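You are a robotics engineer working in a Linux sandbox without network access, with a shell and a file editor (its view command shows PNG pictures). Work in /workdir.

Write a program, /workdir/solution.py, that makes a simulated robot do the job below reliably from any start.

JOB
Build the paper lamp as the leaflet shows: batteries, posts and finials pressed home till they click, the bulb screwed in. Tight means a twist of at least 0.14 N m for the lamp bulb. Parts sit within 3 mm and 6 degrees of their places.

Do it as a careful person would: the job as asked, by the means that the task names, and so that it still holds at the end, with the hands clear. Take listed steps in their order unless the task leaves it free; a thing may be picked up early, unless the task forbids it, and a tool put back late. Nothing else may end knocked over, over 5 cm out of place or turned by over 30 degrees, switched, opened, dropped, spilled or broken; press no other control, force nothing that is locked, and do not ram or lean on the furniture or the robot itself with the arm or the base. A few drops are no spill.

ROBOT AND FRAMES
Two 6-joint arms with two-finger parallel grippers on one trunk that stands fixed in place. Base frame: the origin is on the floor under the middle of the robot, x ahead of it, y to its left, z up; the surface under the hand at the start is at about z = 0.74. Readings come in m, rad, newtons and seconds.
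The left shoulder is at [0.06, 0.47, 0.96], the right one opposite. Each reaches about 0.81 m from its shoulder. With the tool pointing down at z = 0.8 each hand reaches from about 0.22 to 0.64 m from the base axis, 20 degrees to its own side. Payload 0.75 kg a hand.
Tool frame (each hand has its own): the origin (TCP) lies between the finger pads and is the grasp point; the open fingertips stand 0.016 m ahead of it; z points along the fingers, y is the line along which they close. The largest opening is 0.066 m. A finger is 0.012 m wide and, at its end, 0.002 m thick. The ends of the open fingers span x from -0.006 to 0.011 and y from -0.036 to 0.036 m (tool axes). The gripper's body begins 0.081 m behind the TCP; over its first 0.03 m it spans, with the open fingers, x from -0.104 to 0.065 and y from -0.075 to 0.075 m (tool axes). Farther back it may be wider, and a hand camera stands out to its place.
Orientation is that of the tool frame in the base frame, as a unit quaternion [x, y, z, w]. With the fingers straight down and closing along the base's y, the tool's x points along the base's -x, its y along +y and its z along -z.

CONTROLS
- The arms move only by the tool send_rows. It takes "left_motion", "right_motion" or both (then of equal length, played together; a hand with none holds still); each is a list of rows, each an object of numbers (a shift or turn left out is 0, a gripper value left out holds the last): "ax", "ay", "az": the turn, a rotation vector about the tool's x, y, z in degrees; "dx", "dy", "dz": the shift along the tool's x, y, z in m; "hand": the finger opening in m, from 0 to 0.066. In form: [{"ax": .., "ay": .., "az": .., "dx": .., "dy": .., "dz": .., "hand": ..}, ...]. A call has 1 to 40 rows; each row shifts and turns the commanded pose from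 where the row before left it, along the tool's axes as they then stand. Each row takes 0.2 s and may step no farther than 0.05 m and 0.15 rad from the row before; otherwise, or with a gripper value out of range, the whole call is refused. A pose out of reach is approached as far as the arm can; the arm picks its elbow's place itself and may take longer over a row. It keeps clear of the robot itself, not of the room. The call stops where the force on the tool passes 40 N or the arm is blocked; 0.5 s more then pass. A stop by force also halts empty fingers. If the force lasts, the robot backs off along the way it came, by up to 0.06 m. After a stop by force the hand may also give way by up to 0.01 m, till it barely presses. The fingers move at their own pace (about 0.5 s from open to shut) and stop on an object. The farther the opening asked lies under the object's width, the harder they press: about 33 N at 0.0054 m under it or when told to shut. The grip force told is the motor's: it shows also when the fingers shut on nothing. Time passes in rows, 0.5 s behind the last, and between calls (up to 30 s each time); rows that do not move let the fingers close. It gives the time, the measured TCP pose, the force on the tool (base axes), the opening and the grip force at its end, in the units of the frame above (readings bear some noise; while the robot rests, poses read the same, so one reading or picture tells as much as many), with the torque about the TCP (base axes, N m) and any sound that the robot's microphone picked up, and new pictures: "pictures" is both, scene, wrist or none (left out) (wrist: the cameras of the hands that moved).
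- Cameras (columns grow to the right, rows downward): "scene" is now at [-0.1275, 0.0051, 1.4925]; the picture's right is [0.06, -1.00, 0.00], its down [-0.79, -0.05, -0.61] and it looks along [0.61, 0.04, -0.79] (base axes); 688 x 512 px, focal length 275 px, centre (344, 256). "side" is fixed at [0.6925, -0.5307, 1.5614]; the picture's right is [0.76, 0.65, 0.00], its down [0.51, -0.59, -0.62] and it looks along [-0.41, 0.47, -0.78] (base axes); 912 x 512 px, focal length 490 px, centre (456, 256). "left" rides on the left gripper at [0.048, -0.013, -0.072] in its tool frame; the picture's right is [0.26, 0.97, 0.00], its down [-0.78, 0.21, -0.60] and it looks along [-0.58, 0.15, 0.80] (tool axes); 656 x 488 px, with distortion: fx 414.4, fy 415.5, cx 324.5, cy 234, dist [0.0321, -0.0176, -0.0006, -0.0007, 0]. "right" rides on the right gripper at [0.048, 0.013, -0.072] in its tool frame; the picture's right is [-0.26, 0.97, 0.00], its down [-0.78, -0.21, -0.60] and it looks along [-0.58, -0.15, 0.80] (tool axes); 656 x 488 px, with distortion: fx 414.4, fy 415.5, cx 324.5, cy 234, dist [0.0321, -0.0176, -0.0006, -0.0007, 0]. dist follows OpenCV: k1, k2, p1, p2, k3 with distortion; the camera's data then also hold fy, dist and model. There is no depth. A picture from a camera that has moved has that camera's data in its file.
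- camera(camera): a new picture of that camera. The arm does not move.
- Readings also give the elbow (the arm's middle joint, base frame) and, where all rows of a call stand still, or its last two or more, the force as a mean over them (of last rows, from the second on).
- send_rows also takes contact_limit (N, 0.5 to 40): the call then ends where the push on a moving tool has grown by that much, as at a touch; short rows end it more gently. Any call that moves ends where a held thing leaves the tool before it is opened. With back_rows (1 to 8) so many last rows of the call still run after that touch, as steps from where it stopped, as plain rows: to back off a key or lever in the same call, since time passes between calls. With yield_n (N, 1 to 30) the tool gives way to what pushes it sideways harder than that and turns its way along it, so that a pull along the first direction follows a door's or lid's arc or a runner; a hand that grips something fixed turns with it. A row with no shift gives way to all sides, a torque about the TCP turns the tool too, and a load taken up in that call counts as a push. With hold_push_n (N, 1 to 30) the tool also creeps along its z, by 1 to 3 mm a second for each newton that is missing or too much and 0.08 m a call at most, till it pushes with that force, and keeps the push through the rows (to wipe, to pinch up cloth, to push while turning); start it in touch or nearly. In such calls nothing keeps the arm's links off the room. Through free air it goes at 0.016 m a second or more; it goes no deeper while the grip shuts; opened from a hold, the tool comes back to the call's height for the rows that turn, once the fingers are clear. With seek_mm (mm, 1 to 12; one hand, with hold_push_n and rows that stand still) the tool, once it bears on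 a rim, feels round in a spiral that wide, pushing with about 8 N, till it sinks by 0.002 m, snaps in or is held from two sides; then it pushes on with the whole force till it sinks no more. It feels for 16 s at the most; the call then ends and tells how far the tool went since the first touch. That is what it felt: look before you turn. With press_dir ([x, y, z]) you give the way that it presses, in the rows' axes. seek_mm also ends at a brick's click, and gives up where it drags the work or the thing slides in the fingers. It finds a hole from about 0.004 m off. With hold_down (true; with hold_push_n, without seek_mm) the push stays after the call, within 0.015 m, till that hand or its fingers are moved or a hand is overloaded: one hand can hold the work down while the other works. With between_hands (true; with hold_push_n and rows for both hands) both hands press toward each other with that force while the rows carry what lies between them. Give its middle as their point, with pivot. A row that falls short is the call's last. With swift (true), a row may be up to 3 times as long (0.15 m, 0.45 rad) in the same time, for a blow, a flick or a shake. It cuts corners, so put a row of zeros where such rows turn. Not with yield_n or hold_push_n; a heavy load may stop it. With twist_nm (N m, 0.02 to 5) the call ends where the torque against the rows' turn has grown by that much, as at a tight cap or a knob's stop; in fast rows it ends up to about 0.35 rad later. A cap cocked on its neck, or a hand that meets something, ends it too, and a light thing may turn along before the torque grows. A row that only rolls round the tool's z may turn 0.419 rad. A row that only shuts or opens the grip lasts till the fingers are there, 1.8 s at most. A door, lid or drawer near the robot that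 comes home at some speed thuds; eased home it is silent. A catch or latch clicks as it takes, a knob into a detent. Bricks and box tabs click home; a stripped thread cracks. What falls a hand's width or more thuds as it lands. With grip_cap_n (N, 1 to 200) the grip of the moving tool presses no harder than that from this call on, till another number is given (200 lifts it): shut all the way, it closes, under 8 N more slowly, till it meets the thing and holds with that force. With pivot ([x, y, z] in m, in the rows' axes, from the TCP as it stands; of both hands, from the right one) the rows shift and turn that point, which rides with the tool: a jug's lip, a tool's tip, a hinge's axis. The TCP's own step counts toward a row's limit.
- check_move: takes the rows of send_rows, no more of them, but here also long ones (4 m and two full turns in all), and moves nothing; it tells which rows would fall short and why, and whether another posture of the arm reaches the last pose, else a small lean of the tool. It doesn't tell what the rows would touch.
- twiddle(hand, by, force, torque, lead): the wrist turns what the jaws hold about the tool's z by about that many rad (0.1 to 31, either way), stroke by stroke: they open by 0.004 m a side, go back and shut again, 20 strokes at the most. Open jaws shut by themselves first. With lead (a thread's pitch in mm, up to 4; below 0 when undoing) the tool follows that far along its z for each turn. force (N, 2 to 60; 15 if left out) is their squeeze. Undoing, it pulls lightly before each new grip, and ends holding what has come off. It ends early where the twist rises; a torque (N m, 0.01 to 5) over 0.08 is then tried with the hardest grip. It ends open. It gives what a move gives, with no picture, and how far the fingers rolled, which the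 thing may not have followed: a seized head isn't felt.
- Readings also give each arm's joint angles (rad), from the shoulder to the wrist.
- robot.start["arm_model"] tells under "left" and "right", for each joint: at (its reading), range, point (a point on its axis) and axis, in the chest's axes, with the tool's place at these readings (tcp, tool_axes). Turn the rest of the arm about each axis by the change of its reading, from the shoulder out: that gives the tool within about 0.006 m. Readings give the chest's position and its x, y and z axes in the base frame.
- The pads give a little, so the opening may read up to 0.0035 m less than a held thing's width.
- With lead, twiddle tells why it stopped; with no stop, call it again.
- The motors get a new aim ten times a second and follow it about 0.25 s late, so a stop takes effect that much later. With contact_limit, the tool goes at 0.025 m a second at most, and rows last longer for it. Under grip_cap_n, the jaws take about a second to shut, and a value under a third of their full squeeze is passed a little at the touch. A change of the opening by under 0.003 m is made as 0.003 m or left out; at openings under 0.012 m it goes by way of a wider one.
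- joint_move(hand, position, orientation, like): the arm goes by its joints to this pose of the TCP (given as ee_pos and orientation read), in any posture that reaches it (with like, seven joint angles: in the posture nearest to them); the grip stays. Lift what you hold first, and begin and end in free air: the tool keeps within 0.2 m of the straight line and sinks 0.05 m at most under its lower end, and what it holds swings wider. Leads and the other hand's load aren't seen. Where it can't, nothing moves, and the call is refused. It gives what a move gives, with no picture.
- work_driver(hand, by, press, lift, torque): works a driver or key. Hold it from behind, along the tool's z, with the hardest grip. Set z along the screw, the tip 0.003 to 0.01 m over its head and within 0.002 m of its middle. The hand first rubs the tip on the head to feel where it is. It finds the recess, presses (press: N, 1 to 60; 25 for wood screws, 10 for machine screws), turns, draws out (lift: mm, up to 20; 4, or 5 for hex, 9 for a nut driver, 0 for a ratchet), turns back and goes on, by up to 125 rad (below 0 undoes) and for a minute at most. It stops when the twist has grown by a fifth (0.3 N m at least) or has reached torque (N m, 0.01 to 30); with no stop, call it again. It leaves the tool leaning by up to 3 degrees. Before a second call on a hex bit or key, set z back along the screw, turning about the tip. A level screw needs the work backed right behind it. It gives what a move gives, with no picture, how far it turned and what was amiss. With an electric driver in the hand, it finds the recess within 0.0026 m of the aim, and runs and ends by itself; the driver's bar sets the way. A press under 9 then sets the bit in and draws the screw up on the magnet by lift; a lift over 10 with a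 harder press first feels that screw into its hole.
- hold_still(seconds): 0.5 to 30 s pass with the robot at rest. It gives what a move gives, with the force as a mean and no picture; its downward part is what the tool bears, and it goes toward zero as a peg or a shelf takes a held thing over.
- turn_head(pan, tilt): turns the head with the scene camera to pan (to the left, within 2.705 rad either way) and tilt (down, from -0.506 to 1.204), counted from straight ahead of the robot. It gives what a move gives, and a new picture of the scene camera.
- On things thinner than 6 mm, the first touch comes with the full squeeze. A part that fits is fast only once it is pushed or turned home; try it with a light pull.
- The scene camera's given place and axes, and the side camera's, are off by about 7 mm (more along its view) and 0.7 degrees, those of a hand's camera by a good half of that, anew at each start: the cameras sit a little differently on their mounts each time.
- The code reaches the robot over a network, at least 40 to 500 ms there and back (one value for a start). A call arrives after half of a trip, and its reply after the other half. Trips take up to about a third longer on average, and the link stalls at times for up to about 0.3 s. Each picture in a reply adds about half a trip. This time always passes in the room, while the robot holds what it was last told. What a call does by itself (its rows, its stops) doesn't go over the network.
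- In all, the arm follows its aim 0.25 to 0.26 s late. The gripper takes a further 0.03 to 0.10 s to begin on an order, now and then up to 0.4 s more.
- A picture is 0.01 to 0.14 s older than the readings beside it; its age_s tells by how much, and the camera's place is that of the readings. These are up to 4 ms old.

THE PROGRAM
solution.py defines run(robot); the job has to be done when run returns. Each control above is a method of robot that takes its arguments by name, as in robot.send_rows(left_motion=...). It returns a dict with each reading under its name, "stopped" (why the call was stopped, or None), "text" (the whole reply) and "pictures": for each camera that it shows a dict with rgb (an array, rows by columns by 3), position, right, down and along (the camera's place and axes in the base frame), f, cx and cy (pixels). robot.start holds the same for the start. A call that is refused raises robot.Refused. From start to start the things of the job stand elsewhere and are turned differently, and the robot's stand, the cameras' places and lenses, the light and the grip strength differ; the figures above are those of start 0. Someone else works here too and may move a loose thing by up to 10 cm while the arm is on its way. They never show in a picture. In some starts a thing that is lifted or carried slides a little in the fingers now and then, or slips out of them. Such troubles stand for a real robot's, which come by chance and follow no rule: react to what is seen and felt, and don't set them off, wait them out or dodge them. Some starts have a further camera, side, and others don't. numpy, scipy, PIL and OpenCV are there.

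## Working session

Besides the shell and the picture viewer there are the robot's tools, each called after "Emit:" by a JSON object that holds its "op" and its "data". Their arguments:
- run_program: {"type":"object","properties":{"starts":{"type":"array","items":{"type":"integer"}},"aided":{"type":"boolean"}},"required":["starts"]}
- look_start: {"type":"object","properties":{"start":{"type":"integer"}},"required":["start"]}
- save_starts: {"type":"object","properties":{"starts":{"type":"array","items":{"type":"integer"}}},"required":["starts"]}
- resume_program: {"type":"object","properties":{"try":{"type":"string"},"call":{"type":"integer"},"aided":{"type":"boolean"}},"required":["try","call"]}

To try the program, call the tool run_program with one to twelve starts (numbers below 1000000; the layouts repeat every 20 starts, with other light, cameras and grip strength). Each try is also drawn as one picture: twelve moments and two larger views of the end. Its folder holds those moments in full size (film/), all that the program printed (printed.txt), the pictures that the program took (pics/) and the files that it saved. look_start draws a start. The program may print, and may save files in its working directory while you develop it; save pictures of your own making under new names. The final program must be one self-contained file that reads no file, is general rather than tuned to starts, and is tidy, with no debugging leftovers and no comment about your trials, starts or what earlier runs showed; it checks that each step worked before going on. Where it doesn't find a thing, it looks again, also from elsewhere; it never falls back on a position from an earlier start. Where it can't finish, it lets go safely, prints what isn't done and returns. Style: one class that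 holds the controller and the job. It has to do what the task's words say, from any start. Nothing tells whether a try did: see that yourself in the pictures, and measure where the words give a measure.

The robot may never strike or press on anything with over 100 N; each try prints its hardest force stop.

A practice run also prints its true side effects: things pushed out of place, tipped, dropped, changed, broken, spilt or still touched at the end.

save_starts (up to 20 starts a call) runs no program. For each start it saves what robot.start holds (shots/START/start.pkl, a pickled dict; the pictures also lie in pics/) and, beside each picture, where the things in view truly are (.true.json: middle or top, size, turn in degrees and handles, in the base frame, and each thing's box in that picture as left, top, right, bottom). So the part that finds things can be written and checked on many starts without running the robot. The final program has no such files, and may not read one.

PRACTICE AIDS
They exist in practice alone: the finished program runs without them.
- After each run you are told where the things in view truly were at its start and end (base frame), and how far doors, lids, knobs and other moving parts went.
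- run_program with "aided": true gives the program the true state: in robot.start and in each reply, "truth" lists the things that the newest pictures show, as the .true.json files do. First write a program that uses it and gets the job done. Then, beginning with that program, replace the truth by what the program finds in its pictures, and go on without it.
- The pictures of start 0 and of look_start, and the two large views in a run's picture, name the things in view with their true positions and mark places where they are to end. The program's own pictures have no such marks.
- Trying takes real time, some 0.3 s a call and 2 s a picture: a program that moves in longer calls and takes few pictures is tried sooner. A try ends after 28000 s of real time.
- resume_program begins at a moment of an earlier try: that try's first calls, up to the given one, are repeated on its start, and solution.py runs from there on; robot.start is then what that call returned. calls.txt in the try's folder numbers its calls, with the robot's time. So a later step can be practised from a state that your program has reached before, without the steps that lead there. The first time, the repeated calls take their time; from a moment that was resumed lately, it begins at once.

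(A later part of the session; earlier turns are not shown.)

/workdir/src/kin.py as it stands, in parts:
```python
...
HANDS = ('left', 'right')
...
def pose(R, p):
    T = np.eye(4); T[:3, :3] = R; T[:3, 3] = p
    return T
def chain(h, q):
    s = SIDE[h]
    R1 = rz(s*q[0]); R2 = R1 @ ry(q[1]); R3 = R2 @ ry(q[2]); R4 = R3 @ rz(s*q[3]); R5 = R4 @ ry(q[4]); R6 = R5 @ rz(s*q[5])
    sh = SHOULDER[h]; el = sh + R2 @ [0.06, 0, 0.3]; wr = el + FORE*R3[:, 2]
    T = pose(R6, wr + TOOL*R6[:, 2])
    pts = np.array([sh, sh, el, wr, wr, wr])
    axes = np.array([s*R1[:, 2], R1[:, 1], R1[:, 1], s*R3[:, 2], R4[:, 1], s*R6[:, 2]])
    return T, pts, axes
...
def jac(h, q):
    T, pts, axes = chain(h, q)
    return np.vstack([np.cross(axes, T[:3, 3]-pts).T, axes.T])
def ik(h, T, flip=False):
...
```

```bash
cd /workdir; cat src/dev.py src/model0.py tools/common.py tools/tile.py tools/logtile.py; cat src/exp2.py
```

```text
import time, pickle, os
CAMP={'left':np.array([0.048,-0.013,-0.072]),'right':np.array([0.048,0.013,-0.072])}
CAMA={'left':np.array([-0.58,0.15,0.80]),'right':np.array([-0.58,-0.15,0.80])}
np.set_printoptions(precision=4,suppress=True,linewidth=200)
class X:
    def __init__(s,robot):
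        s.r=robot; s.last=robot.start; s.log=[]
        s.cmd={h:s.meas(h) for h in HANDS}
    def meas(s,h): return pose(Rot.from_quat(s.last[h+'_orientation']).as_matrix(),s.last[h+'_ee_pos'])
    def rec(s,h,r,tag,t=0):
        s.last=r
        e={k:v for k,v in r.items() if k!='pictures'}
        e['pictures']={c:{k:(v if k!='rgb' else v) for k,v in p.items()} for c,p in r.get('pictures',{}).items()}
        e.update(h=h,tag=tag,cmd={k:v.copy() for k,v in s.cmd.items()},real=t); s.log.append(e)
    def save(s):
        with open('log.pkl','wb') as f: pickle.dump(s.log,f)
    def go(s,h,T,pic='none',hand=None,tag='',still=0,step=0.04,**kw):
        q=ik(h,T)
        if q is None or q[2]<0.45 or (q<Q_LOW+.05).any() or (q>Q_HIGH-.05).any():
            print('unreachable',tag,q); return None
        T0=s.cmd[h]; R0=T0[:3,:3]; dp=T[:3,3]-T0[:3,3]
        rv=logm(R0.T@T[:3,:3])
        n=max(1,int(np.ceil(max(np.linalg.norm(dp)/step,np.linalg.norm(rv)/0.14))))
        rows=[];Rc=R0
        for i in range(n):
            d=Rc.T@dp/n; a=np.degrees(rv/n)
            row=dict(dx=d[0],dy=d[1],dz=d[2],ax=a[0],ay=a[1],az=a[2])
            if hand is not None: row['hand']=hand
            rows.append({k:float(v) for k,v in row.items()}); Rc=Rc@expm(rv/n)
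        rows+= [{}]*still
        t=time.time()
        r=s.r.send_rows(**{h+'_motion':rows},pictures=pic,**kw)
        s.cmd[h]=T.copy(); s.rec(h,r,tag,time.time()-t)
        M=s.meas(h)
        print(tag,h,'clock',r['clock'],'real',round(time.time()-t,2),'err mm',((M[:3,3]-T[:3,3])*1000).round(1),'rot',np.degrees(logm(M[:3,:3]@T[:3,:3].T)).round(2),'F',r[h+'_force'],r['stopped'])
        return r
    def look(s,h,target,dist,R,**kw):
        p=np.array(target)-R@(CAMP[h]+dist*CAMA[h])
        return s.go(h,pose(R,p),pic='wrist',**kw)
import sys
def quiet():
    sys.stdout=open('dev.txt','w',buffering=1)
CAMR={'left':expm(np.radians([-31.18,-24.0,72.4])),'right':expm(np.radians([-25.70,-33.42,100.85]))}
def jgo(s,h,T,pic='none',hand=None,tag='',still=0,**kw):
    q1=ik(h,T)
    if q1 is None or q1[2]<0.45 or (q1<Q_LOW+.05).any() or (q1>Q_HIGH-.05).any():
        print('unreachable',tag,q1); return None
    q0=ik(h,s.cmd[h])
    for n in range(1,41):
        Ts=[fk(h,q0+(q1-q0)*i/n) for i in range(n+1)]
        D=[np.linalg.inv(a)@b for a,b in zip(Ts,Ts[1:])]
        if all(np.linalg.norm(d[:3,3])<0.045 and np.linalg.norm(logm(d[:3,:3]))<0.14 for d in D): break
    rows=[dict(zip(('dx','dy','dz','ax','ay','az'),map(float,np.r_[d[:3,3],np.degrees(logm(d[:3,:3]))]))) for d in D]
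    if hand is not None: rows[0]['hand']=hand
    t=time.time()
    r=s.r.send_rows(**{h+'_motion':rows+[{}]*still},pictures=pic,**kw)
    s.cmd[h]=T.copy(); s.rec(h,r,tag,time.time()-t); M=s.meas(h)
    print(tag,h,'clock',r['clock'],'err mm',((M[:3,3]-T[:3,3])*1000).round(1),'rot',np.degrees(logm(M[:3,:3]@T[:3,:3].T)).round(2),'F',r[h+'_force'],r['stopped'])
    return r
X.jgo=jgo
def camview(h,target,dist,az,el,roll=0):
    a=rz(np.radians(az))@ry(np.radians(el))@np.array([1.,0,0])
    right=rz(np.radians(az))@np.array([0,1.,0]); down=np.cross(a,right)
    C=np.array([right,down,a]).T@rz(np.radians(roll))
    R=C@CAMR[h].T
    return pose(R,np.array(target)-dist*a-R@CAMP[h])
def snap(s,h,tag=''):
    r=s.r.camera(camera=h); s.rec(h,r,tag)
X.snap=snap
P0=dict(mx0=-0.225,mx1=0.105,my0=-0.405,my1=0.405,mt=0.004,
 bw=0.15,bh=0.03,pw=0.16,ph=0.009,hp=0.062,hs=0.012,so=0.012,si=0.0065,sh=0.014,wx=0.04,wy=0.018,wr=0.0078,lx=0.022,lsx=0.01,lsy=0.05,
 px=-0.155,py=0.15,pdy=0.065,ss=0.03,sz=0.014, pb=0.02,pg=0.007,pt=0.152,pinr=0.004,pint=0.176,
 qx=-0.16,qy=-0.15,qsx=0.122,qsy=0.017,qz=0.014,
 rx=-0.155,r1=0.07,r2=0.015,r3=-0.06,ro=0.014,ri=0.0078,rz=0.012,bo=0.015,bi=0.007,bz=0.014,
 fx=0.0,fy=0.22,fi=0.08,fr=0.0045,ry=0.038,rw=0.008,rl=0.17,
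 ff=0.007,fs=0.009,ft=0.009,fb=0.009)
def kit_solids(p):
    p=Record(**p); e=1e-4
    S=[block(0,0,1.6,1.6,-0.03,-p.mt,'table',traced=False),loft([rectangle(p.mx0,p.mx1,p.my0,p.my1,z) for z in (-p.mt-0.01,0)],'mat',spacing=0.004137)]
    S+=[block(0,0,p.bw,p.bw,0,p.bh,'wood'),block(0,0,p.pw,p.pw,0,p.ph,'wood')]
    S+=[block(a*p.hp,b*p.hp,p.hs,p.hs,p.bh-0.002,p.bh+e,'hole') for a in(-1,1) for b in(-1,1)]
    S+=[lathe(p.wx,b*p.wy,[(p.wr,p.bh-0.002),(p.wr,p.bh+e)],'hole') for b in(-1,1)]
    S+=[lathe(0,0,[(p.so,p.bh-0.002),(p.so,p.bh+p.sh)],'white'),lathe(0,0,[(p.si,p.bh),(p.si,p.bh+p.sh+e)],'steel'),block(p.lx,0,p.lsx,p.lsy,p.bh-0.002,p.bh+e,'label')]
    for k in range(4):
        y=p.py+k*p.pdy
        S.append(block(p.px,y,p.ss,p.ss,-0.002,p.sz,'pine'))
        w=(p.pb-p.pg)/2; c=(p.pb+p.pg)/4
        S+=[block(p.px+a*c,y+b*c,w,w,p.sz,p.pt,'wood') for a in(-1,1) for b in(-1,1)]
        S+=[block(p.px,y,0.01,0.01,p.sz,p.pt,'wood',traced=False),lathe(p.px,y,[(p.pinr,p.pt),(p.pinr,p.pint-0.003),(p.pinr*0.55,p.pint)],'wood',sides=16)]
        y=p.qy-k*0.06
        S.append(block(p.qx,y,p.qsx,p.qsy,-0.002,p.qz,'pine'))
    for y,o,i,z in((p.r1,p.ro,p.ri,p.rz),(p.r2,p.ro,p.ri,p.rz),(p.r3,p.bo,p.bi,p.bz)):
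        S+=[lathe(p.rx,y,[(o,-0.002),(o,z)],'pine'),lathe(p.rx,y,[(i,0),(i,z+e)],'hole')]
    w=(0.152-p.fi)/2; c=(0.152+p.fi)/4
    S+=[block(p.fx+a*c,p.fy,w,0.152,0.012,0.024,'wood') for a in(-1,1)]+[block(p.fx,p.fy+a*c,0.152,w,0.012,0.024,'wood') for a in(-1,1)]
    S+=[lathe(p.fx+a*p.hp,p.fy+b*p.hp,[(p.fr,0.02),(p.fr,0.024+e)],'hole',sides=16) for a in(-1,1) for b in(-1,1)]
    S+=[block(p.fx,p.fy+a*p.ry,p.rl,p.rw,-0.002,0.012,'pine') for a in(-1,1)]
    return S
def panel_solids(p):
    p=Record(**p)
    return [block(a*(0.054-p.fs/2),0,p.fs,0.005,0,0.134,'wood') for a in(-1,1)]+[block(0,0,0.104,0.005,0.134-p.ft,0.134,'wood'),block(0,0,0.104,0.005,0,p.fb,'wood'),block(0,0,0.1,0.002,0.004,0.13,'paper',traced=False)]
F0=dict(tx0=-0.003,tx1=0.007,ty=0.002,tz=0.016,bx0=-0.024,bx1=0.028,by0=0.002,by1=0.016,ty0=0.0,sx0=0.,sx1=0.)
def finger_solids(f,s):
    f=Record(**f)
    def ring(x0,x1,y0,y1,z,a=0,b=0): return [(x0,s*y0,z),(x1,s*y0,z),(x1+b,s*y1,z),(x0+a,s*y1,z)]
    return [loft([ring(f.tx0,f.tx1,f.ty0,f.ty,f.tz),ring(f.bx0,f.bx1,f.by0,f.by1,-0.04,f.sx0,f.sx1)],'finger',spacing=0.00113),
            loft([ring(f.bx0-0.003,f.bx1+0.003,f.by0-0.001,f.by1+0.002,-0.04),ring(f.bx0-0.003,f.bx1+0.003,f.by0-0.001,0.022,-0.08)],'finger',traced=False)]
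import pickle,sys,time
for f in ('kin','vision'): exec(open(f'/workdir/src/{f}.py').read())
np.set_printoptions(precision=4,suppress=True,linewidth=200)
CAMR={'left':expm(np.radians([-31.18,-24.0,72.4])),'right':expm(np.radians([-25.70,-33.42,100.85]))}
CAMP={'left':np.array([0.048,-0.013,-0.072]),'right':np.array([0.048,0.013,-0.072])}
def campose(p):
    R=np.array([p['right'],p['down'],p['along']]).T; u,_,vt=np.linalg.svd(R)
    return pose(u@vt,p['position'])
def draw(seen,scale=1,rot=True,gamma=0.7):
    im=(255*(seen.view.rgb[...,::-1]/255.)**gamma).astype('u1').copy()
    im=cv2.resize(im,None,fx=scale,fy=scale,interpolation=cv2.INTER_CUBIC if scale>1 else cv2.INTER_AREA)
    uv,_=project(seen,[]); good=getattr(seen,'good',np.zeros(len(uv)))
    for (u,v),g,d in zip((uv+0.5)*scale-0.5,good,seen.differs):
        c=((0,255,0) if d else (255,255,0)) if g>0.3 else ((0,0,255) if d else (255,0,255))
        iu,iv=int(round(u)),int(round(v))
        if 0<=iu<im.shape[1]-1 and 0<=iv<im.shape[0]-1: im[iv:iv+1+(scale>1.2),iu:iu+1+(scale>1.2)]=c
    return im[::-1,::-1].copy() if rot else im
def sheet(ims,cols,name='v/a.png',labels=None):
    H=max(i.shape[0] for i in ims);W=max(i.shape[1] for i in ims)
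    ims=[cv2.copyMakeBorder(i,0,H-i.shape[0],0,W-i.shape[1],0) for i in ims]
    for im,l in zip(ims,labels or []): cv2.putText(im,str(l),(5,18),0,0.55,(0,255,255),2)
    while len(ims)%cols: ims.append(np.zeros_like(ims[0]))
    cv2.imwrite('/workdir/'+name,np.vstack([np.hstack(ims[i:i+cols]) for i in range(0,len(ims),cols)]))
import sys,cv2,numpy as np,os
# tile.py out cols scale rot files...
out=sys.argv[1];cols=int(sys.argv[2]);s=float(sys.argv[3]);rot=int(sys.argv[4])
ims=[]
for f in sys.argv[5:]:
    im=cv2.imread(f)
    if rot and ('left' in os.path.basename(f) or 'right' in os.path.basename(f)): im=im[::-1,::-1].copy()
    im=cv2.resize(im,None,fx=s,fy=s,interpolation=cv2.INTER_CUBIC if s>1 else cv2.INTER_AREA)
    cv2.putText(im,os.path.basename(f)[:-4],(5,18),0,0.6,(0,255,255),2); ims.append(im)
H=max(i.shape[0] for i in ims);W=max(i.shape[1] for i in ims)
ims=[cv2.copyMakeBorder(i,0,H-i.shape[0],0,W-i.shape[1],0) for i in ims]
while len(ims)%cols: ims.append(np.zeros_like(ims[0]))
cv2.imwrite(out,np.vstack([np.hstack(ims[i:i+cols]) for i in range(0,len(ims),cols)]))
import sys,pickle,cv2,numpy as np
# logtile.py run tag cols scale [idx...]
L=pickle.load(open(f'runs/{sys.argv[1]}/log.pkl','rb'))
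ims=[]
for i,e in enumerate(L):
    if e['tag'] in sys.argv[2].split(',') and (len(sys.argv)<6 or str(i) in sys.argv[5:]):
        for c,p in e['pictures'].items():
            im=p['rgb'][::-1,::-1,::-1].copy(); im=(255*(im/255.)**0.7).astype('u1'); s=float(sys.argv[4])
            im=cv2.resize(im,None,fx=s,fy=s,interpolation=cv2.INTER_AREA if s<1 else cv2.INTER_CUBIC); cv2.putText(im,f'{i} {c}',(5,18),0,0.6,(0,255,255),2); ims.append(im)
cols=int(sys.argv[3])
while len(ims)%cols: ims.append(np.zeros_like(ims[0]))
cv2.imwrite('v/a.png',np.vstack([np.hstack(ims[i:i+cols]) for i in range(0,len(ims),cols)]))
def run(robot):
    quiet()
    x=X(robot)
    for h,sg in (('left',1),('right',-1)):
        x.jgo(h,pose(ori(-sg*20,10),[0.35,sg*0.3,1.1]))
    for w in (0.066,0.04,0.02,0.0):
        x.go('right',pose(ori(0,10),[0.55,-0.33,0.98]),hand=w,still=3,pic='wrist',tag='finger')
        x.go('left',pose(ori(-20,10),[0.50,0.1,1.02]),hand=w,still=3,pic='wrist',tag='finger')
    x.jgo('right',pose(ori(20,10),[0.35,-0.3,1.1]),hand=0.066)
    P=np.array([0.36,0.14,1.05])
    x.jgo('right',camview('right',P+[0,0,0.06],0.27,85,5))
    for roll,w in ((0,.066),(45,.066),(90,.066),(135,.066),(90,0.),(0,0.),(-45,0.),(-90,0.),(-90,0.066)):
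        x.jgo('left',pose(ori(-40,0,roll),P),hand=w,still=3); x.snap('right','grip')
    x.jgo('right',camview('right',P+[0,0,0.02],0.205,85,5))
    for roll,w in ((-50,0.02),(-5,0.02),(40,0.02),(40,0.0),(85,0.066)):
        x.jgo('left',pose(ori(-40,0,roll),P),hand=w,still=3); x.snap('right','grip')
    for h,sg in (('left',1),('right',-1)):
        x.jgo(h,pose(ori(-sg*20,10),[0.3,sg*0.35,1.1]),hand=0.066)
    B=np.array([0.49,0,0.785])
    for h,sg in (('right',-1),('left',1)):
        for d,az,el,roll in ((0.30,45,58,0),(0.24,20,48,0),(0.24,70,55,0),(0.26,100,50,0),(0.22,0,45,0),(0.2,50,45,0),(0.25,-15,42,0),(0.24,45,60,0)):
            T=camview(h,B,d,-sg*az,el,roll)
            if T[2,3]<0.85: T[2,3]=0.85
            x.jgo(h,T,pic='wrist',tag='base',still=2)
        x.jgo(h,pose(ori(-sg*30,0),[0.38,sg*0.08,1.05]))
        for tg,d,az,el in (([0.335,0,0.76],0.3,20,70),([0.335,0,0.76],0.24,10,70)):
            x.jgo(h,camview(h,tg,d,-sg*az,el),pic='wrist',tag='rings',still=2)
        x.jgo(h,pose(ori(-sg*30,0),[0.38,sg*0.08,1.05]))
        tg=[0.335,sg*0.21,0.87]
        for d,az,el in ((0.2,0,85),(0.2,0,55),(0.22,50,55),(0.22,-50,55),(0.26,0,35)):
            x.jgo(h,camview(h,tg,d,-sg*az,el),pic='wrist',tag='rack',still=2)
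        tg=[0.49,sg*0.21,0.77]
        for d,az,el in ((0.33,0,80),(0.3,60,60)):
            x.jgo(h,camview(h,tg,d,-sg*az,el),pic='wrist',tag='far',still=2)
        x.jgo(h,pose(ori(-sg*20,10),[0.3,sg*0.35,1.1]))
    x.save()
```

View /workdir/start0/pics/000_scene.png

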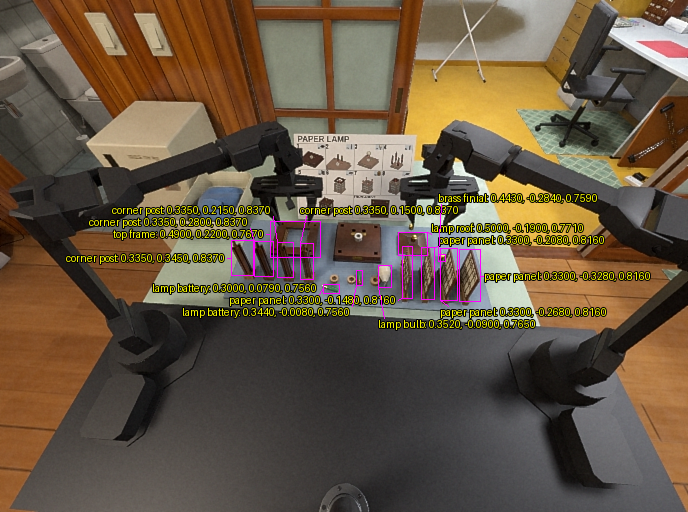

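View /workdir/start0/pics/000_side.png

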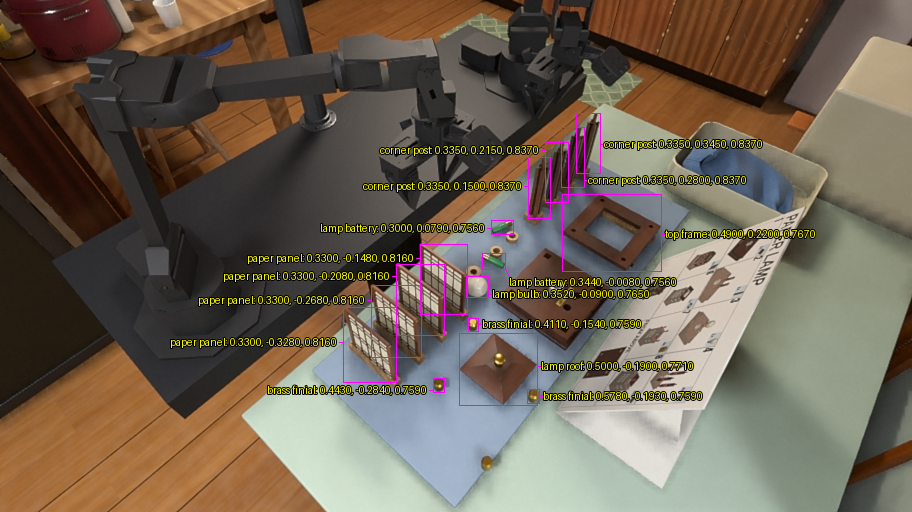

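```bash
cd /workdir; ls shots/0 shots/0/pics v; python3 -c "
import json
for c in ('scene','side'):
    import glob
    f=glob.glob('shots/0/pics/*%s.true.json'%c)[0]
    d=json.load(open(f))
    for t in (d if isinstance(d,list) else d.get('things',d)): print(t)
    break
"; cat tools/fingerfit.py; cat tools/ba.py | head -120
```

```text
shots/0:
pics
start.pkl

shots/0/pics:
000_left.json
000_left.png
000_left.true.json
000_right.json
000_right.png
000_right.true.json
000_scene.json
000_scene.png
000_scene.true.json
000_side.json
000_side.png
000_side.true.json

v:
a.png
b.png
c.png
sheet0.png
sheet1.png
sheet2.png
{'name': 'paper panel', 'centre': [0.33, -0.148, 0.816], 'size': [0.108, 0.005, 0.134], 'yaw': 0.0, 'tilt': 2, 'foot_top_z': [0.749, 0.883], 'box': [402, 246, 412, 298]}
{'name': 'paper panel', 'centre': [0.33, -0.208, 0.816], 'size': [0.108, 0.005, 0.134], 'yaw': 0.0, 'tilt': 2, 'foot_top_z': [0.749, 0.883], 'box': [421, 247, 434, 299]}
{'name': 'paper panel', 'centre': [0.33, -0.268, 0.816], 'size': [0.108, 0.005, 0.134], 'yaw': 0.0, 'tilt': 2, 'foot_top_z': [0.749, 0.883], 'box': [440, 248, 457, 300]}
{'name': 'paper panel', 'centre': [0.33, -0.328, 0.816], 'size': [0.108, 0.005, 0.134], 'yaw': 0.0, 'tilt': 2, 'foot_top_z': [0.749, 0.883], 'box': [459, 249, 480, 301]}
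{'name': 'top frame', 'centre': [0.49, 0.22, 0.767], 'size': [0.152, 0.152, 0.012], 'yaw': -90.0, 'tilt': 0, 'foot_top_z': [0.761, 0.773], 'box': [270, 221, 320, 257]}
{'name': 'lamp roof', 'centre': [0.5, -0.19, 0.771], 'size': [0.098, 0.098, 0.044], 'yaw': -90.0, 'tilt': 0, 'foot_top_z': [0.749, 0.793], 'box': [398, 232, 427, 255]}
{'name': 'lamp battery', 'centre': [0.3, 0.079, 0.756], 'size': [0.014, 0.014, 0.05], 'yaw': -19.0, 'tilt': 90, 'foot_top_z': [0.748, 0.764], 'box': [323, 284, 339, 293]}
{'name': 'lamp battery', 'centre': [0.344, -0.008, 0.756], 'size': [0.014, 0.014, 0.05], 'yaw': -82.0, 'tilt': 90, 'foot_top_z': [0.748, 0.764], 'box': [356, 270, 362, 285]}
{'name': 'lamp bulb', 'centre': [0.352, -0.09, 0.765], 'size': [0.04, 0.04, 0.07], 'yaw': 142.0, 'tilt': 73, 'foot_top_z': [0.731, 0.799], 'box': [378, 265, 391, 287]}
{'name': 'corner post', 'centre': [0.335, 0.15, 0.837], 'size': [0.02, 0.02, 0.175], 'yaw': -90.0, 'tilt': 0, 'foot_top_z': [0.75, 0.925], 'box': [300, 243, 313, 279]}
{'name': 'brass finial', 'centre': [0.443, -0.284, 0.759], 'size': [0.018, 0.018, 0.021], 'yaw': 18.0, 'tilt': 0, 'foot_top_z': [0.749, 0.77], 'box': [438, 254, 445, 261]}
{'name': 'corner post', 'centre': [0.335, 0.215, 0.837], 'size': [0.02, 0.02, 0.175], 'yaw': -90.0, 'tilt': 0, 'foot_top_z': [0.75, 0.925], 'box': [277, 242, 293, 277]}
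{'name': 'brass finial', 'centre': [0.578, -0.193, 0.759], 'size': [0.018, 0.018, 0.021], 'yaw': 75.0, 'tilt': 0, 'foot_top_z': [0.749, 0.77]}
{'name': 'corner post', 'centre': [0.335, 0.28, 0.837], 'size': [0.02, 0.02, 0.175], 'yaw': -90.0, 'tilt': 0, 'foot_top_z': [0.75, 0.925], 'box': [254, 241, 273, 276]}
{'name': 'brass finial', 'centre': [0.411, -0.154, 0.759], 'size': [0.018, 0.018, 0.021], 'yaw': -73.0, 'tilt': 0, 'foot_top_z': [0.749, 0.77]}
{'name': 'corner post', 'centre': [0.335, 0.345, 0.837], 'size': [0.02, 0.02, 0.175], 'yaw': -90.0, 'tilt': 0, 'foot_top_z': [0.75, 0.925], 'box': [231, 240, 253, 275]}
exec(open('tools/common.py').read()); exec(open('src/model0.py').read())
def finger_solids(f,s):
    f=Record(**f)
    def ring(x0,x1,y0,y1,z): return [(x0,s*y0,z),(x1,s*y0,z),(x1,s*y1,z),(x0,s*y1,z)]
    return [loft([ring(f.tx0,f.tx1,f.ty0,f.ty,f.tz),ring(f.bx0,f.bx1,f.by0,f.by1,-0.025)],'finger',spacing=0.000713),
            loft([ring(f.bx0-0.001,f.bx1+0.001,f.by0-0.0005,f.by1+0.001,-0.0249),ring(-0.029,0.034,f.by0-0.001,0.021,-0.06),ring(-0.029,0.034,f.by0-0.001,0.021,-0.08)],'finger',traced=False)]
f=dict(tx0=-0.003,tx1=0.007,ty=0.002,tz=0.016,bx0=-0.017,bx1=0.022,by0=0.002,by1=0.013,ty0=0.0)
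G=[]
for s in range(20):
    st=pickle.load(open(f'shots/{s}/start.pkl','rb'))
    for h in HANDS: G.append(Record(h=h,name=f'{s}',X0=pose(CAMR[h],CAMP[h]),sig=[.0025]*3+[.0045]*3,pics=[(st['pictures'][h],st[h+'_grip_width'])]))
HE={('005_start0','left'):[-0.8,0.5,1.1,-5.3,3.3,-0.3],('005_start0','right'):[-5.2,-2.3,3.,-1.8,-4.,-0.4],('005_start5','left'):[3.6,4.,-3.9,-6.3,-8.1,0.3],('005_start5','right'):[1.9,-2.5,-5.5,-4.5,-6.1,-0.5]}
for (run,h),x in HE.items():
    L=pickle.load(open(f'runs/{run}/log.pkl','rb'))
    G.append(Record(h=h,name=run,X0=pose(CAMR[h],CAMP[h]),sig=[.0025]*3+[.0045]*3,he=x,pics=[(e['pictures'][h],e[h+'_grip_width']) for e in L if e['tag']=='finger' and e['h']==h and e[h+'_grip_width']>0.01]))
    print([w for _,w in G[-1].pics])
names=list(f)
for g in G: g.cam=node(g.X0.copy())
for it,reach in enumerate((14,10,7,5,3,2,2)):
    M={s:shape(finger_solids(f,s)) for s in(-1,1)}
    D={s:np.stack([(shape(finger_solids({**f,k:f[k]+1e-8},s)).points-M[s].points)/1e-8 for k in names],-1) for s in(-1,1)}
    H=np.eye(len(names))/0.005**2; b=np.zeros(len(names)); sup=[]
    for g in G:
        scenes=[]
        for pic,w in g.pics:
            fing=[node(pose(np.eye(3),[0,s*w/2,0]),None,M[s]) for s in(-1,1)]
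            scenes.append((make_view(pic,g.cam),fing,fing))
        if it<4: g.cam.T=g.X0.copy()
        cov=np.diag(g.sig)**2
        r=fit(scenes,[g.cam],cov,coarse=it<4,reaches=(10,6,4) if it<4 else (3,)); sup.append(support(r)[0]); g.r=r
        As=[];Bs=[];ys=[];ws=[]
        for seen in r.sights:
            uv,J=project(seen,[g.cam]+seen.bodies); place,merit=match(seen,uv,reach)
            A=np.einsum('ni,nia->na',seen.normal,J)
            Dd=np.where((seen.body==0)[:,None,None],D[-1][seen.index],D[1][seen.index])
            Bs.append(np.einsum('ni,nip->np',A[:,6:9]+A[:,12:15],Dd)); As.append(A[:,:6])
            tr=merit/(1+(place/(reach*0.6))**2)**2; c=tr.argmax(1); ar=np.arange(len(c)); ws.append(0.25*seen.weight*tr[ar,c]*seen.differs); ys.append(place[ar,c])
        A,B,y,wt=map(np.concatenate,(As,Bs,ys,ws)); Pi=np.linalg.inv(cov)
        AA=np.linalg.inv((A.T*wt)@A+Pi); AB=(A.T*wt)@B
        H+=(B.T*wt)@B-AB.T@AA@AB; b+=(B.T*wt)@y-AB.T@AA@((A.T*wt)@y-Pi@offset(g.X0,g.cam.T))
    d=np.linalg.solve(H,b)
    for k,x in zip(names,d): f[k]+=x
    print(it,np.mean(sup).round(3),np.min(sup).round(3),' '.join(f'{k}={f[k]*1e3:.2f}' for k in f))
for h in HANDS:
    d=np.array([offset(np.eye(4),g.cam.T@inverse(g.X0)) for g in G if g.h==h])*1e3; print(h,d.mean(0).round(1),d.std(0).round(1))
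for g in G[-4:]: print(g.name,g.h,(offset(np.eye(4),g.cam.T@inverse(g.X0))*1e3).round(1),g.he,np.sqrt(np.diag(g.r.covariance))*1e3)
sheet([draw(s,0.9) for g in (G[-3],G[-2]) for s in g.r.sights],3)
exec(open('tools/common.py').read()); exec(open('src/model0.py').read())
p=dict(P0); p.update(mx0=-0.24,mx1=0.1,my0=-0.41,my1=0.41,fi=0.084,rl=0.16,qsx=0.118,ss=0.028,qtilt=0.035,qyb=-0.1503,qx2=-0.16)
fixed={'px','py','pdy','fx','fy','qx2'}
def solids(p):
    S=kit_solids(p)
    for k in range(4):
        T=pose(rx(-p['qtilt']),[p['qx2'],p['qyb']-0.06*k,0])
        for s in panel_solids(p):
            s.corners=apply(T,s.corners); s.points=apply(T,s.points); s.steps=s.steps@T[:3,:3].T
            s.planes=s.planes@inverse(T); s.faces=s.faces@inverse(T); S.append(s)
    return S
kit=node(pose(np.eye(3),[0.49,0,0.749]))
V=[]
for run in ('005_start0','005_start5'):
    for i,e in enumerate(pickle.load(open(f'runs/{run}/log.pkl','rb'))):
        if e['tag'] not in('base','rings','rack','far'): continue
        h=e['h']; pic=e['pictures'][h]; X=pose(CAMR[h],CAMP[h]); T0=campose(pic)@inverse(X)
        tool=node(T0.copy()); cam=node(X,tool)
        fing=[node(pose(np.eye(3),[0,s*0.033,0]),tool,shape(finger_solids(F0,s))) for s in(-1,1)]
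        V.append(Record(run=run,i=i,h=h,T0=T0,tool=tool,cam=cam,fing=fing,pic=pic,q=np.delete(e[h+'_joint angles'],2),cmd=e['cmd'][h],F=np.r_[e[h+'_force'],e[h+'_wrist_torque']]))
names=[k for k in p if k not in fixed]
for it,reach in enumerate((9,7,5,3,2.5,2)):
    kit.model=shape(solids(p)); D=[]
    for k in names:
        m=shape(solids({**p,k:p[k]+1e-8})); D.append((m.points-kit.model.points)/1e-8)
    D=np.stack(D,-1).astype('f4')
    H=np.diag([1/(0.01 if k!='qtilt' else 0.05)**2 for k in names]); g=np.zeros(len(names)); sup=[]
    for w in V:
        v=make_view(w.pic,w.cam); sc=(v,[kit]+w.fing,[kit])
        r=fit([sc],[w.tool],np.diag([0.006]*3+[0.04]*3)**2,coarse=it==0,reaches=(6,4,2.5) if it<2 else (3,)); seen=r.sights[0]; sup.append(support(r)[0])
        uv,J=project(seen,[w.tool,kit]); place,merit=match(seen,uv,reach)
        A=np.einsum('ni,nia->na',seen.normal,J); B=np.einsum('ni,nip->np',A[:,6:9],D[seen.index]); A=A[:,:6]
        tr=merit/(1+(place/(reach*0.6))**2)**2; c=tr.argmax(1); ar=np.arange(len(c)); wt=seen.weight*tr[ar,c]; y=place[ar,c]
        AA=np.linalg.inv((A.T*wt)@A+np.eye(6)*100); AB=(A.T*wt)@B
        H+=(B.T*wt)@B-AB.T@AA@AB; g+=(B.T*wt)@y-AB.T@AA@((A.T*wt)@y)
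    d=np.linalg.solve(H,g)
    for k,x in zip(names,d): p[k]+=x
    print(it,np.mean(sup).round(3),np.min(sup).round(3))
print(' '.join(f'{k}={p[k]*1e3:.2f}' for k in p))
pickle.dump((p,[dict(run=w.run,i=w.i,h=w.h,T0=w.T0,T=w.tool.T,q=w.q,cmd=w.cmd,F=w.F) for w in V]),open('ba.pkl','wb'))
for w,s in zip(V,sup):
    d=offset(w.T0,w.tool.T)
    if w.run[-1]=='0': print(w.i,w.h,(d[:3]*1e3).round(1),np.degrees(d[3:]).round(2),round(s,2),w.q.round(2))
```

```bash
cd /workdir; python3 - <<'E'
import pickle
L=pickle.load(open('runs/005_start0/log.pkl','rb'))
print([(i,e['tag'],e['h'][0]) for i,e in enumerate(L) if e['pictures']])
print(L[30]['text'])
E
python3 tools/logtile.py 005_start0 rings,rack,far 4 0.62
```

```text
[(2, 'finger', 'r'), (3, 'finger', 'l'), (4, 'finger', 'r'), (5, 'finger', 'l'), (6, 'finger', 'r'), (7, 'finger', 'l'), (8, 'finger', 'r'), (9, 'finger', 'l'), (13, 'grip', 'r'), (15, 'grip', 'r'), (17, 'grip', 'r'), (19, 'grip', 'r'), (21, 'grip', 'r'), (23, 'grip', 'r'), (25, 'grip', 'r'), (27, 'grip', 'r'), (29, 'grip', 'r'), (32, 'grip', 'r'), (34, 'grip', 'r'), (36, 'grip', 'r'), (38, 'grip', 'r'), (40, 'grip', 'r'), (43, 'base', 'r'), (44, 'base', 'r'), (45, 'base', 'r'), (46, 'base', 'r'), (47, 'base', 'r'), (48, 'base', 'r'), (49, 'base', 'r'), (51, 'rings', 'r'), (52, 'rings', 'r'), (54, 'rack', 'r'), (55, 'rack', 'r'), (56, 'rack', 'r'), (57, 'rack', 'r'), (58, 'rack', 'r'), (59, 'far', 'r'), (60, 'far', 'r'), (62, 'base', 'l'), (63, 'base', 'l'), (64, 'base', 'l'), (65, 'base', 'l'), (66, 'base', 'l'), (67, 'base', 'l'), (68, 'base', 'l'), (70, 'rings', 'l'), (71, 'rings', 'l'), (73, 'rack', 'l'), (74, 'rack', 'l'), (75, 'rack', 'l'), (76, 'rack', 'l'), (77, 'rack', 'l'), (78, 'far', 'l'), (79, 'far', 'l')]
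clock: 58.2
left_ee_pos: [0.3609, 0.1393, 1.0455]
left_orientation: [-0.423, 0.906, 0.006, -0.003]
left_force: [2.8, -3.4, -0.7]
left_wrist_torque: [-0.12, -0.17, 0.04]
left_grip_width: 0.066
left_grip_force: 0.0
left_joint angles: [0.831, 0.319, 0.0, 1.189, 0.003, 1.648, 1.703]
left_elbow: [0.161, 0.3591, 1.2258]
right_ee_pos: [0.3479, 0.0189, 1.0806]
right_orientation: [0.701, -0.585, -0.235, -0.335]
right_force: [-8.4, -13.1, -4.7]
right_wrist_torque: [-0.17, 0.24, 0.23]
right_grip_width: 0.0656
right_grip_force: 0.1
right_joint angles: [0.892, 0.274, 0.0, 1.36, 0.588, 0.852, -1.101]
right_elbow: [0.147, -0.362, 1.2332]
right joints allow a turn about the tool's z of: [4.014, -1.92]
chest position: [0.0001, 0.0001, 0.9599]
chest axes: [[1.0, 0.0, 0.0], [0.0, 1.0, 0.0], [0.0, 0.0, 1.0]]
head pan, tilt: [0.063, 0.915]
```

View /workdir/v/a.png

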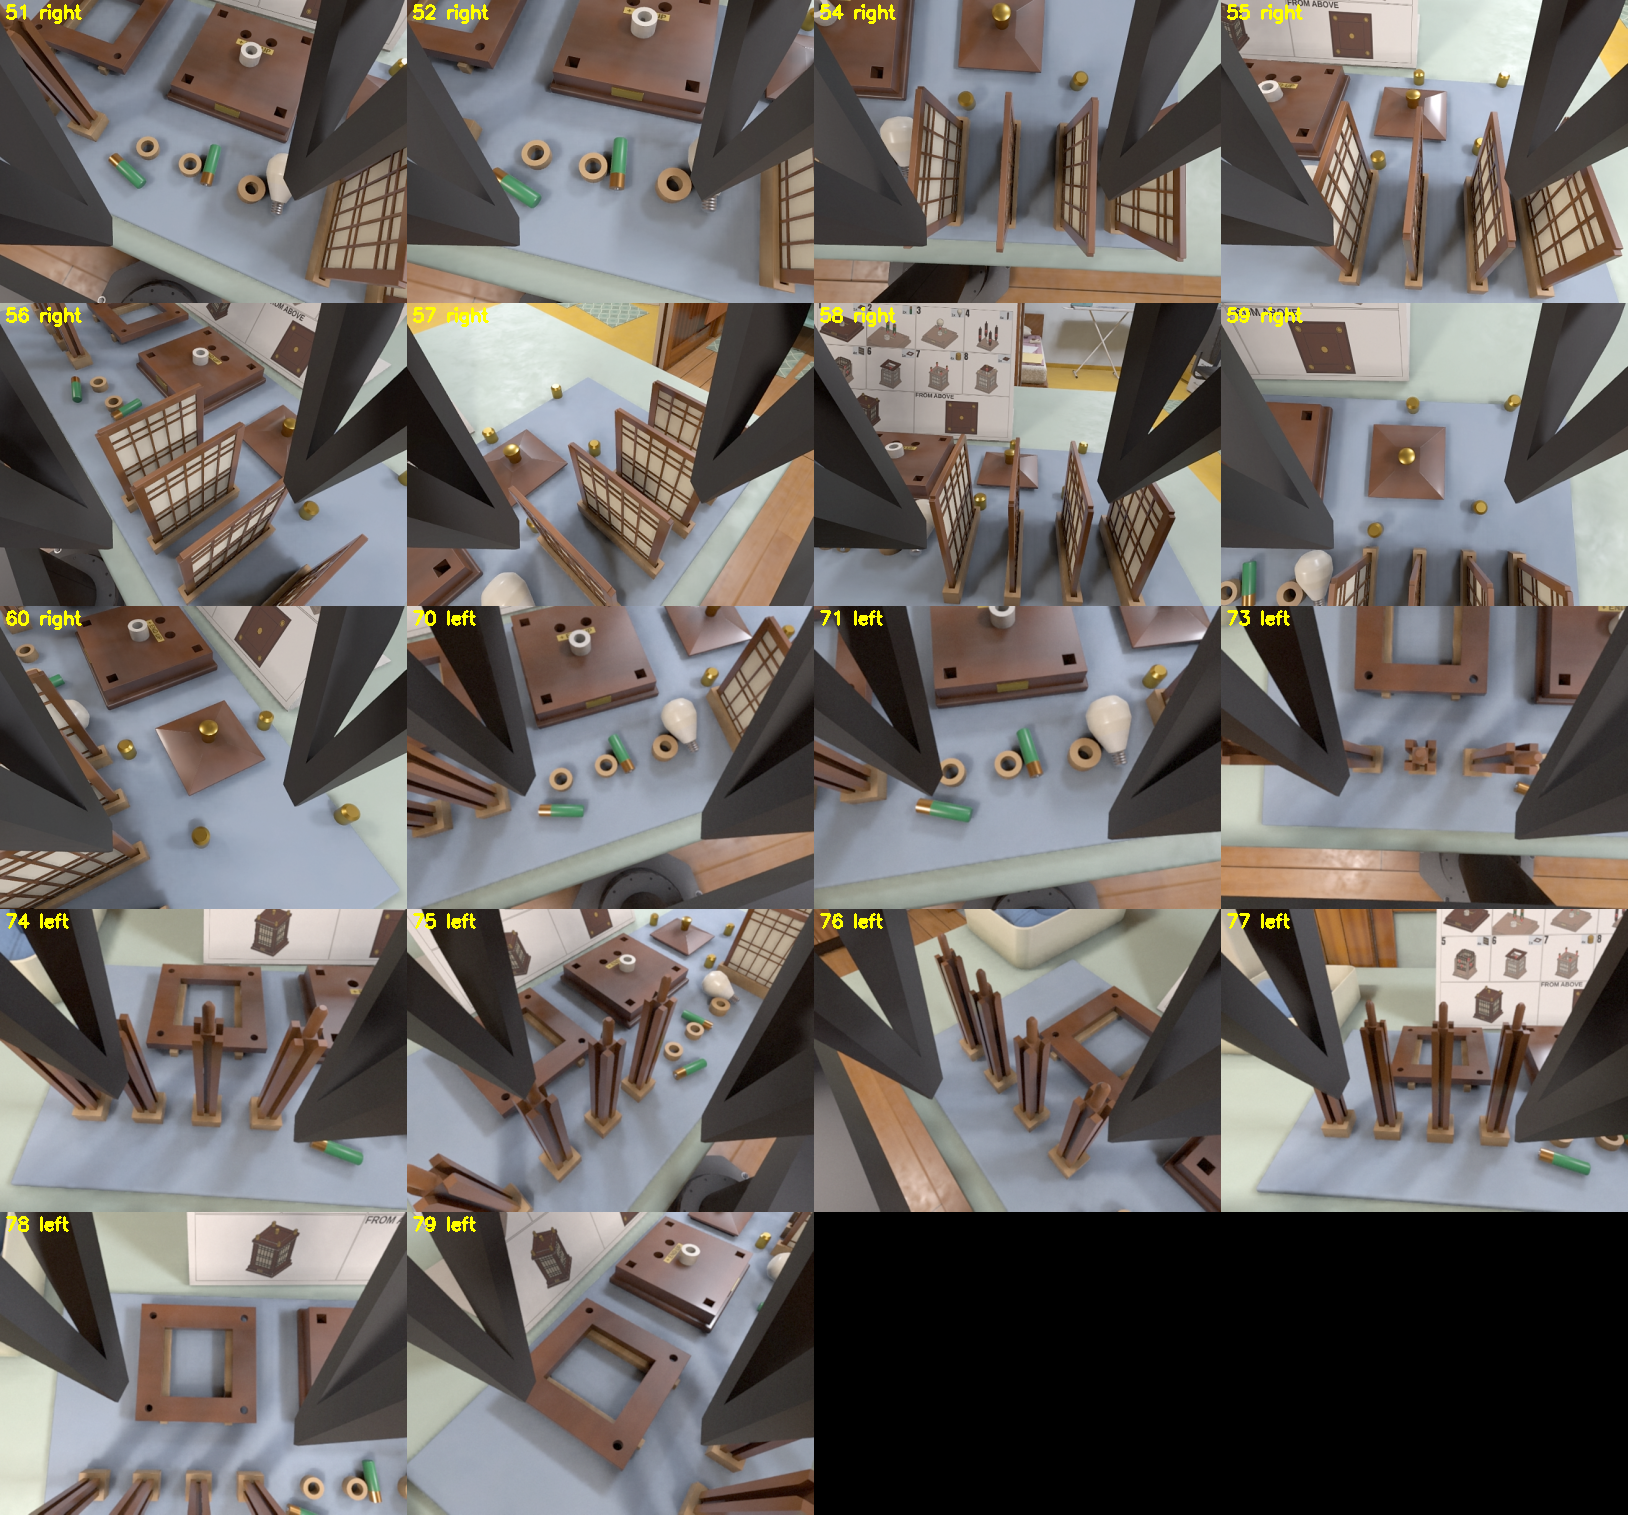

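```bash
cd /workdir; cat > tools/lagfit.py <<'E'
exec(open('tools/common.py').read())
import glob
def gravity(h,q,m=(0.8,0.9,0.9)):
    T,pts,axes=chain(h,q)
    c=[(pts[0]+pts[2])/2,(pts[2]+pts[3])/2,pts[3]+0.08*T[:3,2],T[:3,0]*0.1]
    G=np.zeros((6,4))
    for k,first in enumerate((2,4,6)):
        G[:first,k]=(np.cross(c[k]-pts[:first],[0,0,-9.81])*axes[:first]).sum(1)
    G[:,3]=(np.cross(c[3],[0,0,-9.81])*axes).sum(1)
    return G
D=[]
for f in sorted(glob.glob('runs/00[45]*/log.pkl')):
    L=pickle.load(open(f,'rb')); prev={}
    for e in L:
        for h in HANDS:
            q=np.delete(e[h+'_joint angles'],2)
            M=pose(Rot.from_quat(e[h+'_orientation']).as_matrix(),e[h+'_ee_pos'])
            if e['h']==h and h in prev and np.abs(q-prev[h]).max()>0.001 and abs(q[4])>0.3:
                qc=ik(h,e['cmd'][h]); 
                F=e.get(h+'_mean force',e[h+'_force'])
                tau=jac(h,q).T@np.r_[F,e[h+'_wrist_torque']]
                if qc is not None: D.append(dict(run=f[5:15],h=h,q=q,lag=qc-q,tau=tau,G=gravity(h,q),dq=q-prev[h],tag=e['tag']))
            prev[h]=q
    del L
pickle.dump(D,open('lag.pkl','wb'))
print(len(D))
for run in sorted({d['run'] for d in D}):
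  for h in HANDS:
    S=[d for d in D if d['run']==run and d['h']==h and np.abs(d['lag']).max()<0.06]
    if len(S)<15: continue
    out=[]
    for j in range(6):
        g=np.array([d['G'][j]@[.8,.9,.9,0] for d in S])
        A=np.c_[[d['tau'][j] for d in S],g,np.ones(len(S))]; y=np.array([d['lag'][j] for d in S])*1e3
        w=np.ones(len(y))
        for it in range(10):
            c=np.linalg.solve((A.T*w)@A+1e-6*np.eye(3),(A.T*w)@y); r=y-A@c; w=1/(1+(r/2)**2)
        out.append(f'q{j+1}: {c[0]:.1f} {c[1]:.1f} {c[2]:.1f} ({1.48*np.median(abs(r)):.1f}/{y.std():.1f})')
    print(run,h[0],len(S),' | '.join(out))
E
python3 tools/lagfit.py
```

```text
Traceback (most recent call last):
  File "/workdir/tools/lagfit.py", line 16, in <module>
    q=np.delete(e[h+'_joint angles'],2)
                ~^^^^^^^^^^^^^^^^^^^
KeyError: 'left_joint angles'
```

```bash
cd /workdir; sed -i "s/        for h in HANDS:\n            q=/XX/" tools/lagfit.py; python3 - <<'E'
import re
s=open('/workdir/tools/lagfit.py').read()
s=s.replace("            q=np.delete(e[h+'_joint angles'],2)\n","            if h+'_joint angles' not in e: continue\n            q=np.delete(e[h+'_joint angles'],2)\n")
open('/workdir/tools/lagfit.py','w').write(s)
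import pickle
L=pickle.load(open('runs/005_start0/log.pkl','rb'))
print([k for k in L[13]], L[13]['text'])
E
python3 tools/lagfit.py
```

```text
['stopped', 'text', 'taken', 'pictures', 'h', 'tag', 'cmd', 'real'] taken
379
004_start0 r 62 q1: -3.6 0.0 -1.4 (2.4/3.1) | q2: -1.1 15.4 -115.4 (13.6/16.1) | q3: -1.5 13.4 -51.7 (4.8/8.4) | q4: 2.3 -17.4 0.6 (2.1/3.6) | q5: 1.2 -8.0 -1.6 (3.2/6.6) | q6: -38.6 0.0 1.7 (2.5/4.3)
004_start1 r 63 q1: -4.8 0.0 -3.3 (2.6/3.3) | q2: -0.9 16.3 -123.8 (11.3/15.1) | q3: -1.8 -9.7 44.4 (3.8/8.8) | q4: 5.5 -30.3 8.8 (1.7/4.7) | q5: 1.2 7.0 -3.9 (3.6/5.4) | q6: -6.9 0.0 -2.7 (4.6/5.3)
004_start2 r 61 q1: -2.1 0.0 -0.7 (2.9/3.6) | q2: -0.8 14.2 -104.7 (11.6/15.3) | q3: -1.6 -27.4 119.3 (4.2/10.6) | q4: 0.8 -14.2 -0.2 (1.9/4.1) | q5: 1.1 27.0 -11.8 (4.0/6.6) | q6: -54.6 0.0 -3.9 (3.6/5.6)
004_start3 r 62 q1: -2.9 0.0 -2.7 (1.7/2.5) | q2: -0.5 11.2 -82.5 (13.2/14.0) | q3: -1.7 27.0 -107.5 (4.4/8.8) | q4: 3.0 -36.2 7.4 (1.6/3.8) | q5: 0.9 8.2 -8.0 (3.2/5.5) | q6: -32.8 0.0 -2.3 (3.0/3.8)
005_start0 l 38 q1: -1.0 0.0 0.5 (2.4/3.2) | q2: 3.1 -0.7 -13.0 (5.9/13.1) | q3: -0.4 -21.1 91.0 (4.3/9.7) | q4: -6.6 0.5 -1.8 (2.3/3.7) | q5: -1.2 16.6 -7.3 (2.3/7.4) | q6: -68.7 0.0 2.7 (5.5/6.7)
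005_start0 r 28 q1: -1.4 0.0 0.5 (2.8/4.5) | q2: 3.0 1.3 -22.1 (17.6/16.7) | q3: 0.2 -32.3 136.6 (9.7/10.3) | q4: 0.9 -11.7 -0.6 (6.1/6.4) | q5: -0.1 30.2 -7.8 (6.7/7.5) | q6: -44.8 -0.0 4.7 (5.6/7.2)
005_start5 l 37 q1: -0.6 0.0 2.6 (2.4/3.3) | q2: -1.1 1.3 -15.6 (3.2/13.1) | q3: -0.8 9.3 -34.9 (5.5/11.5) | q4: -12.7 -29.1 -2.7 (4.7/5.1) | q5: 0.3 15.6 -2.0 (5.6/7.1) | q6: -47.6 -0.0 2.2 (4.2/5.7)
005_start5 r 28 q1: -3.2 0.0 1.8 (3.1/3.7) | q2: -1.1 1.4 -20.5 (17.4/15.5) | q3: -0.7 -14.4 60.7 (5.1/12.1) | q4: -12.0 -15.4 0.8 (5.2/7.5) | q5: -1.0 41.4 -6.7 (4.7/7.6) | q6: -92.8 -0.0 3.7 (3.9/6.4)
```

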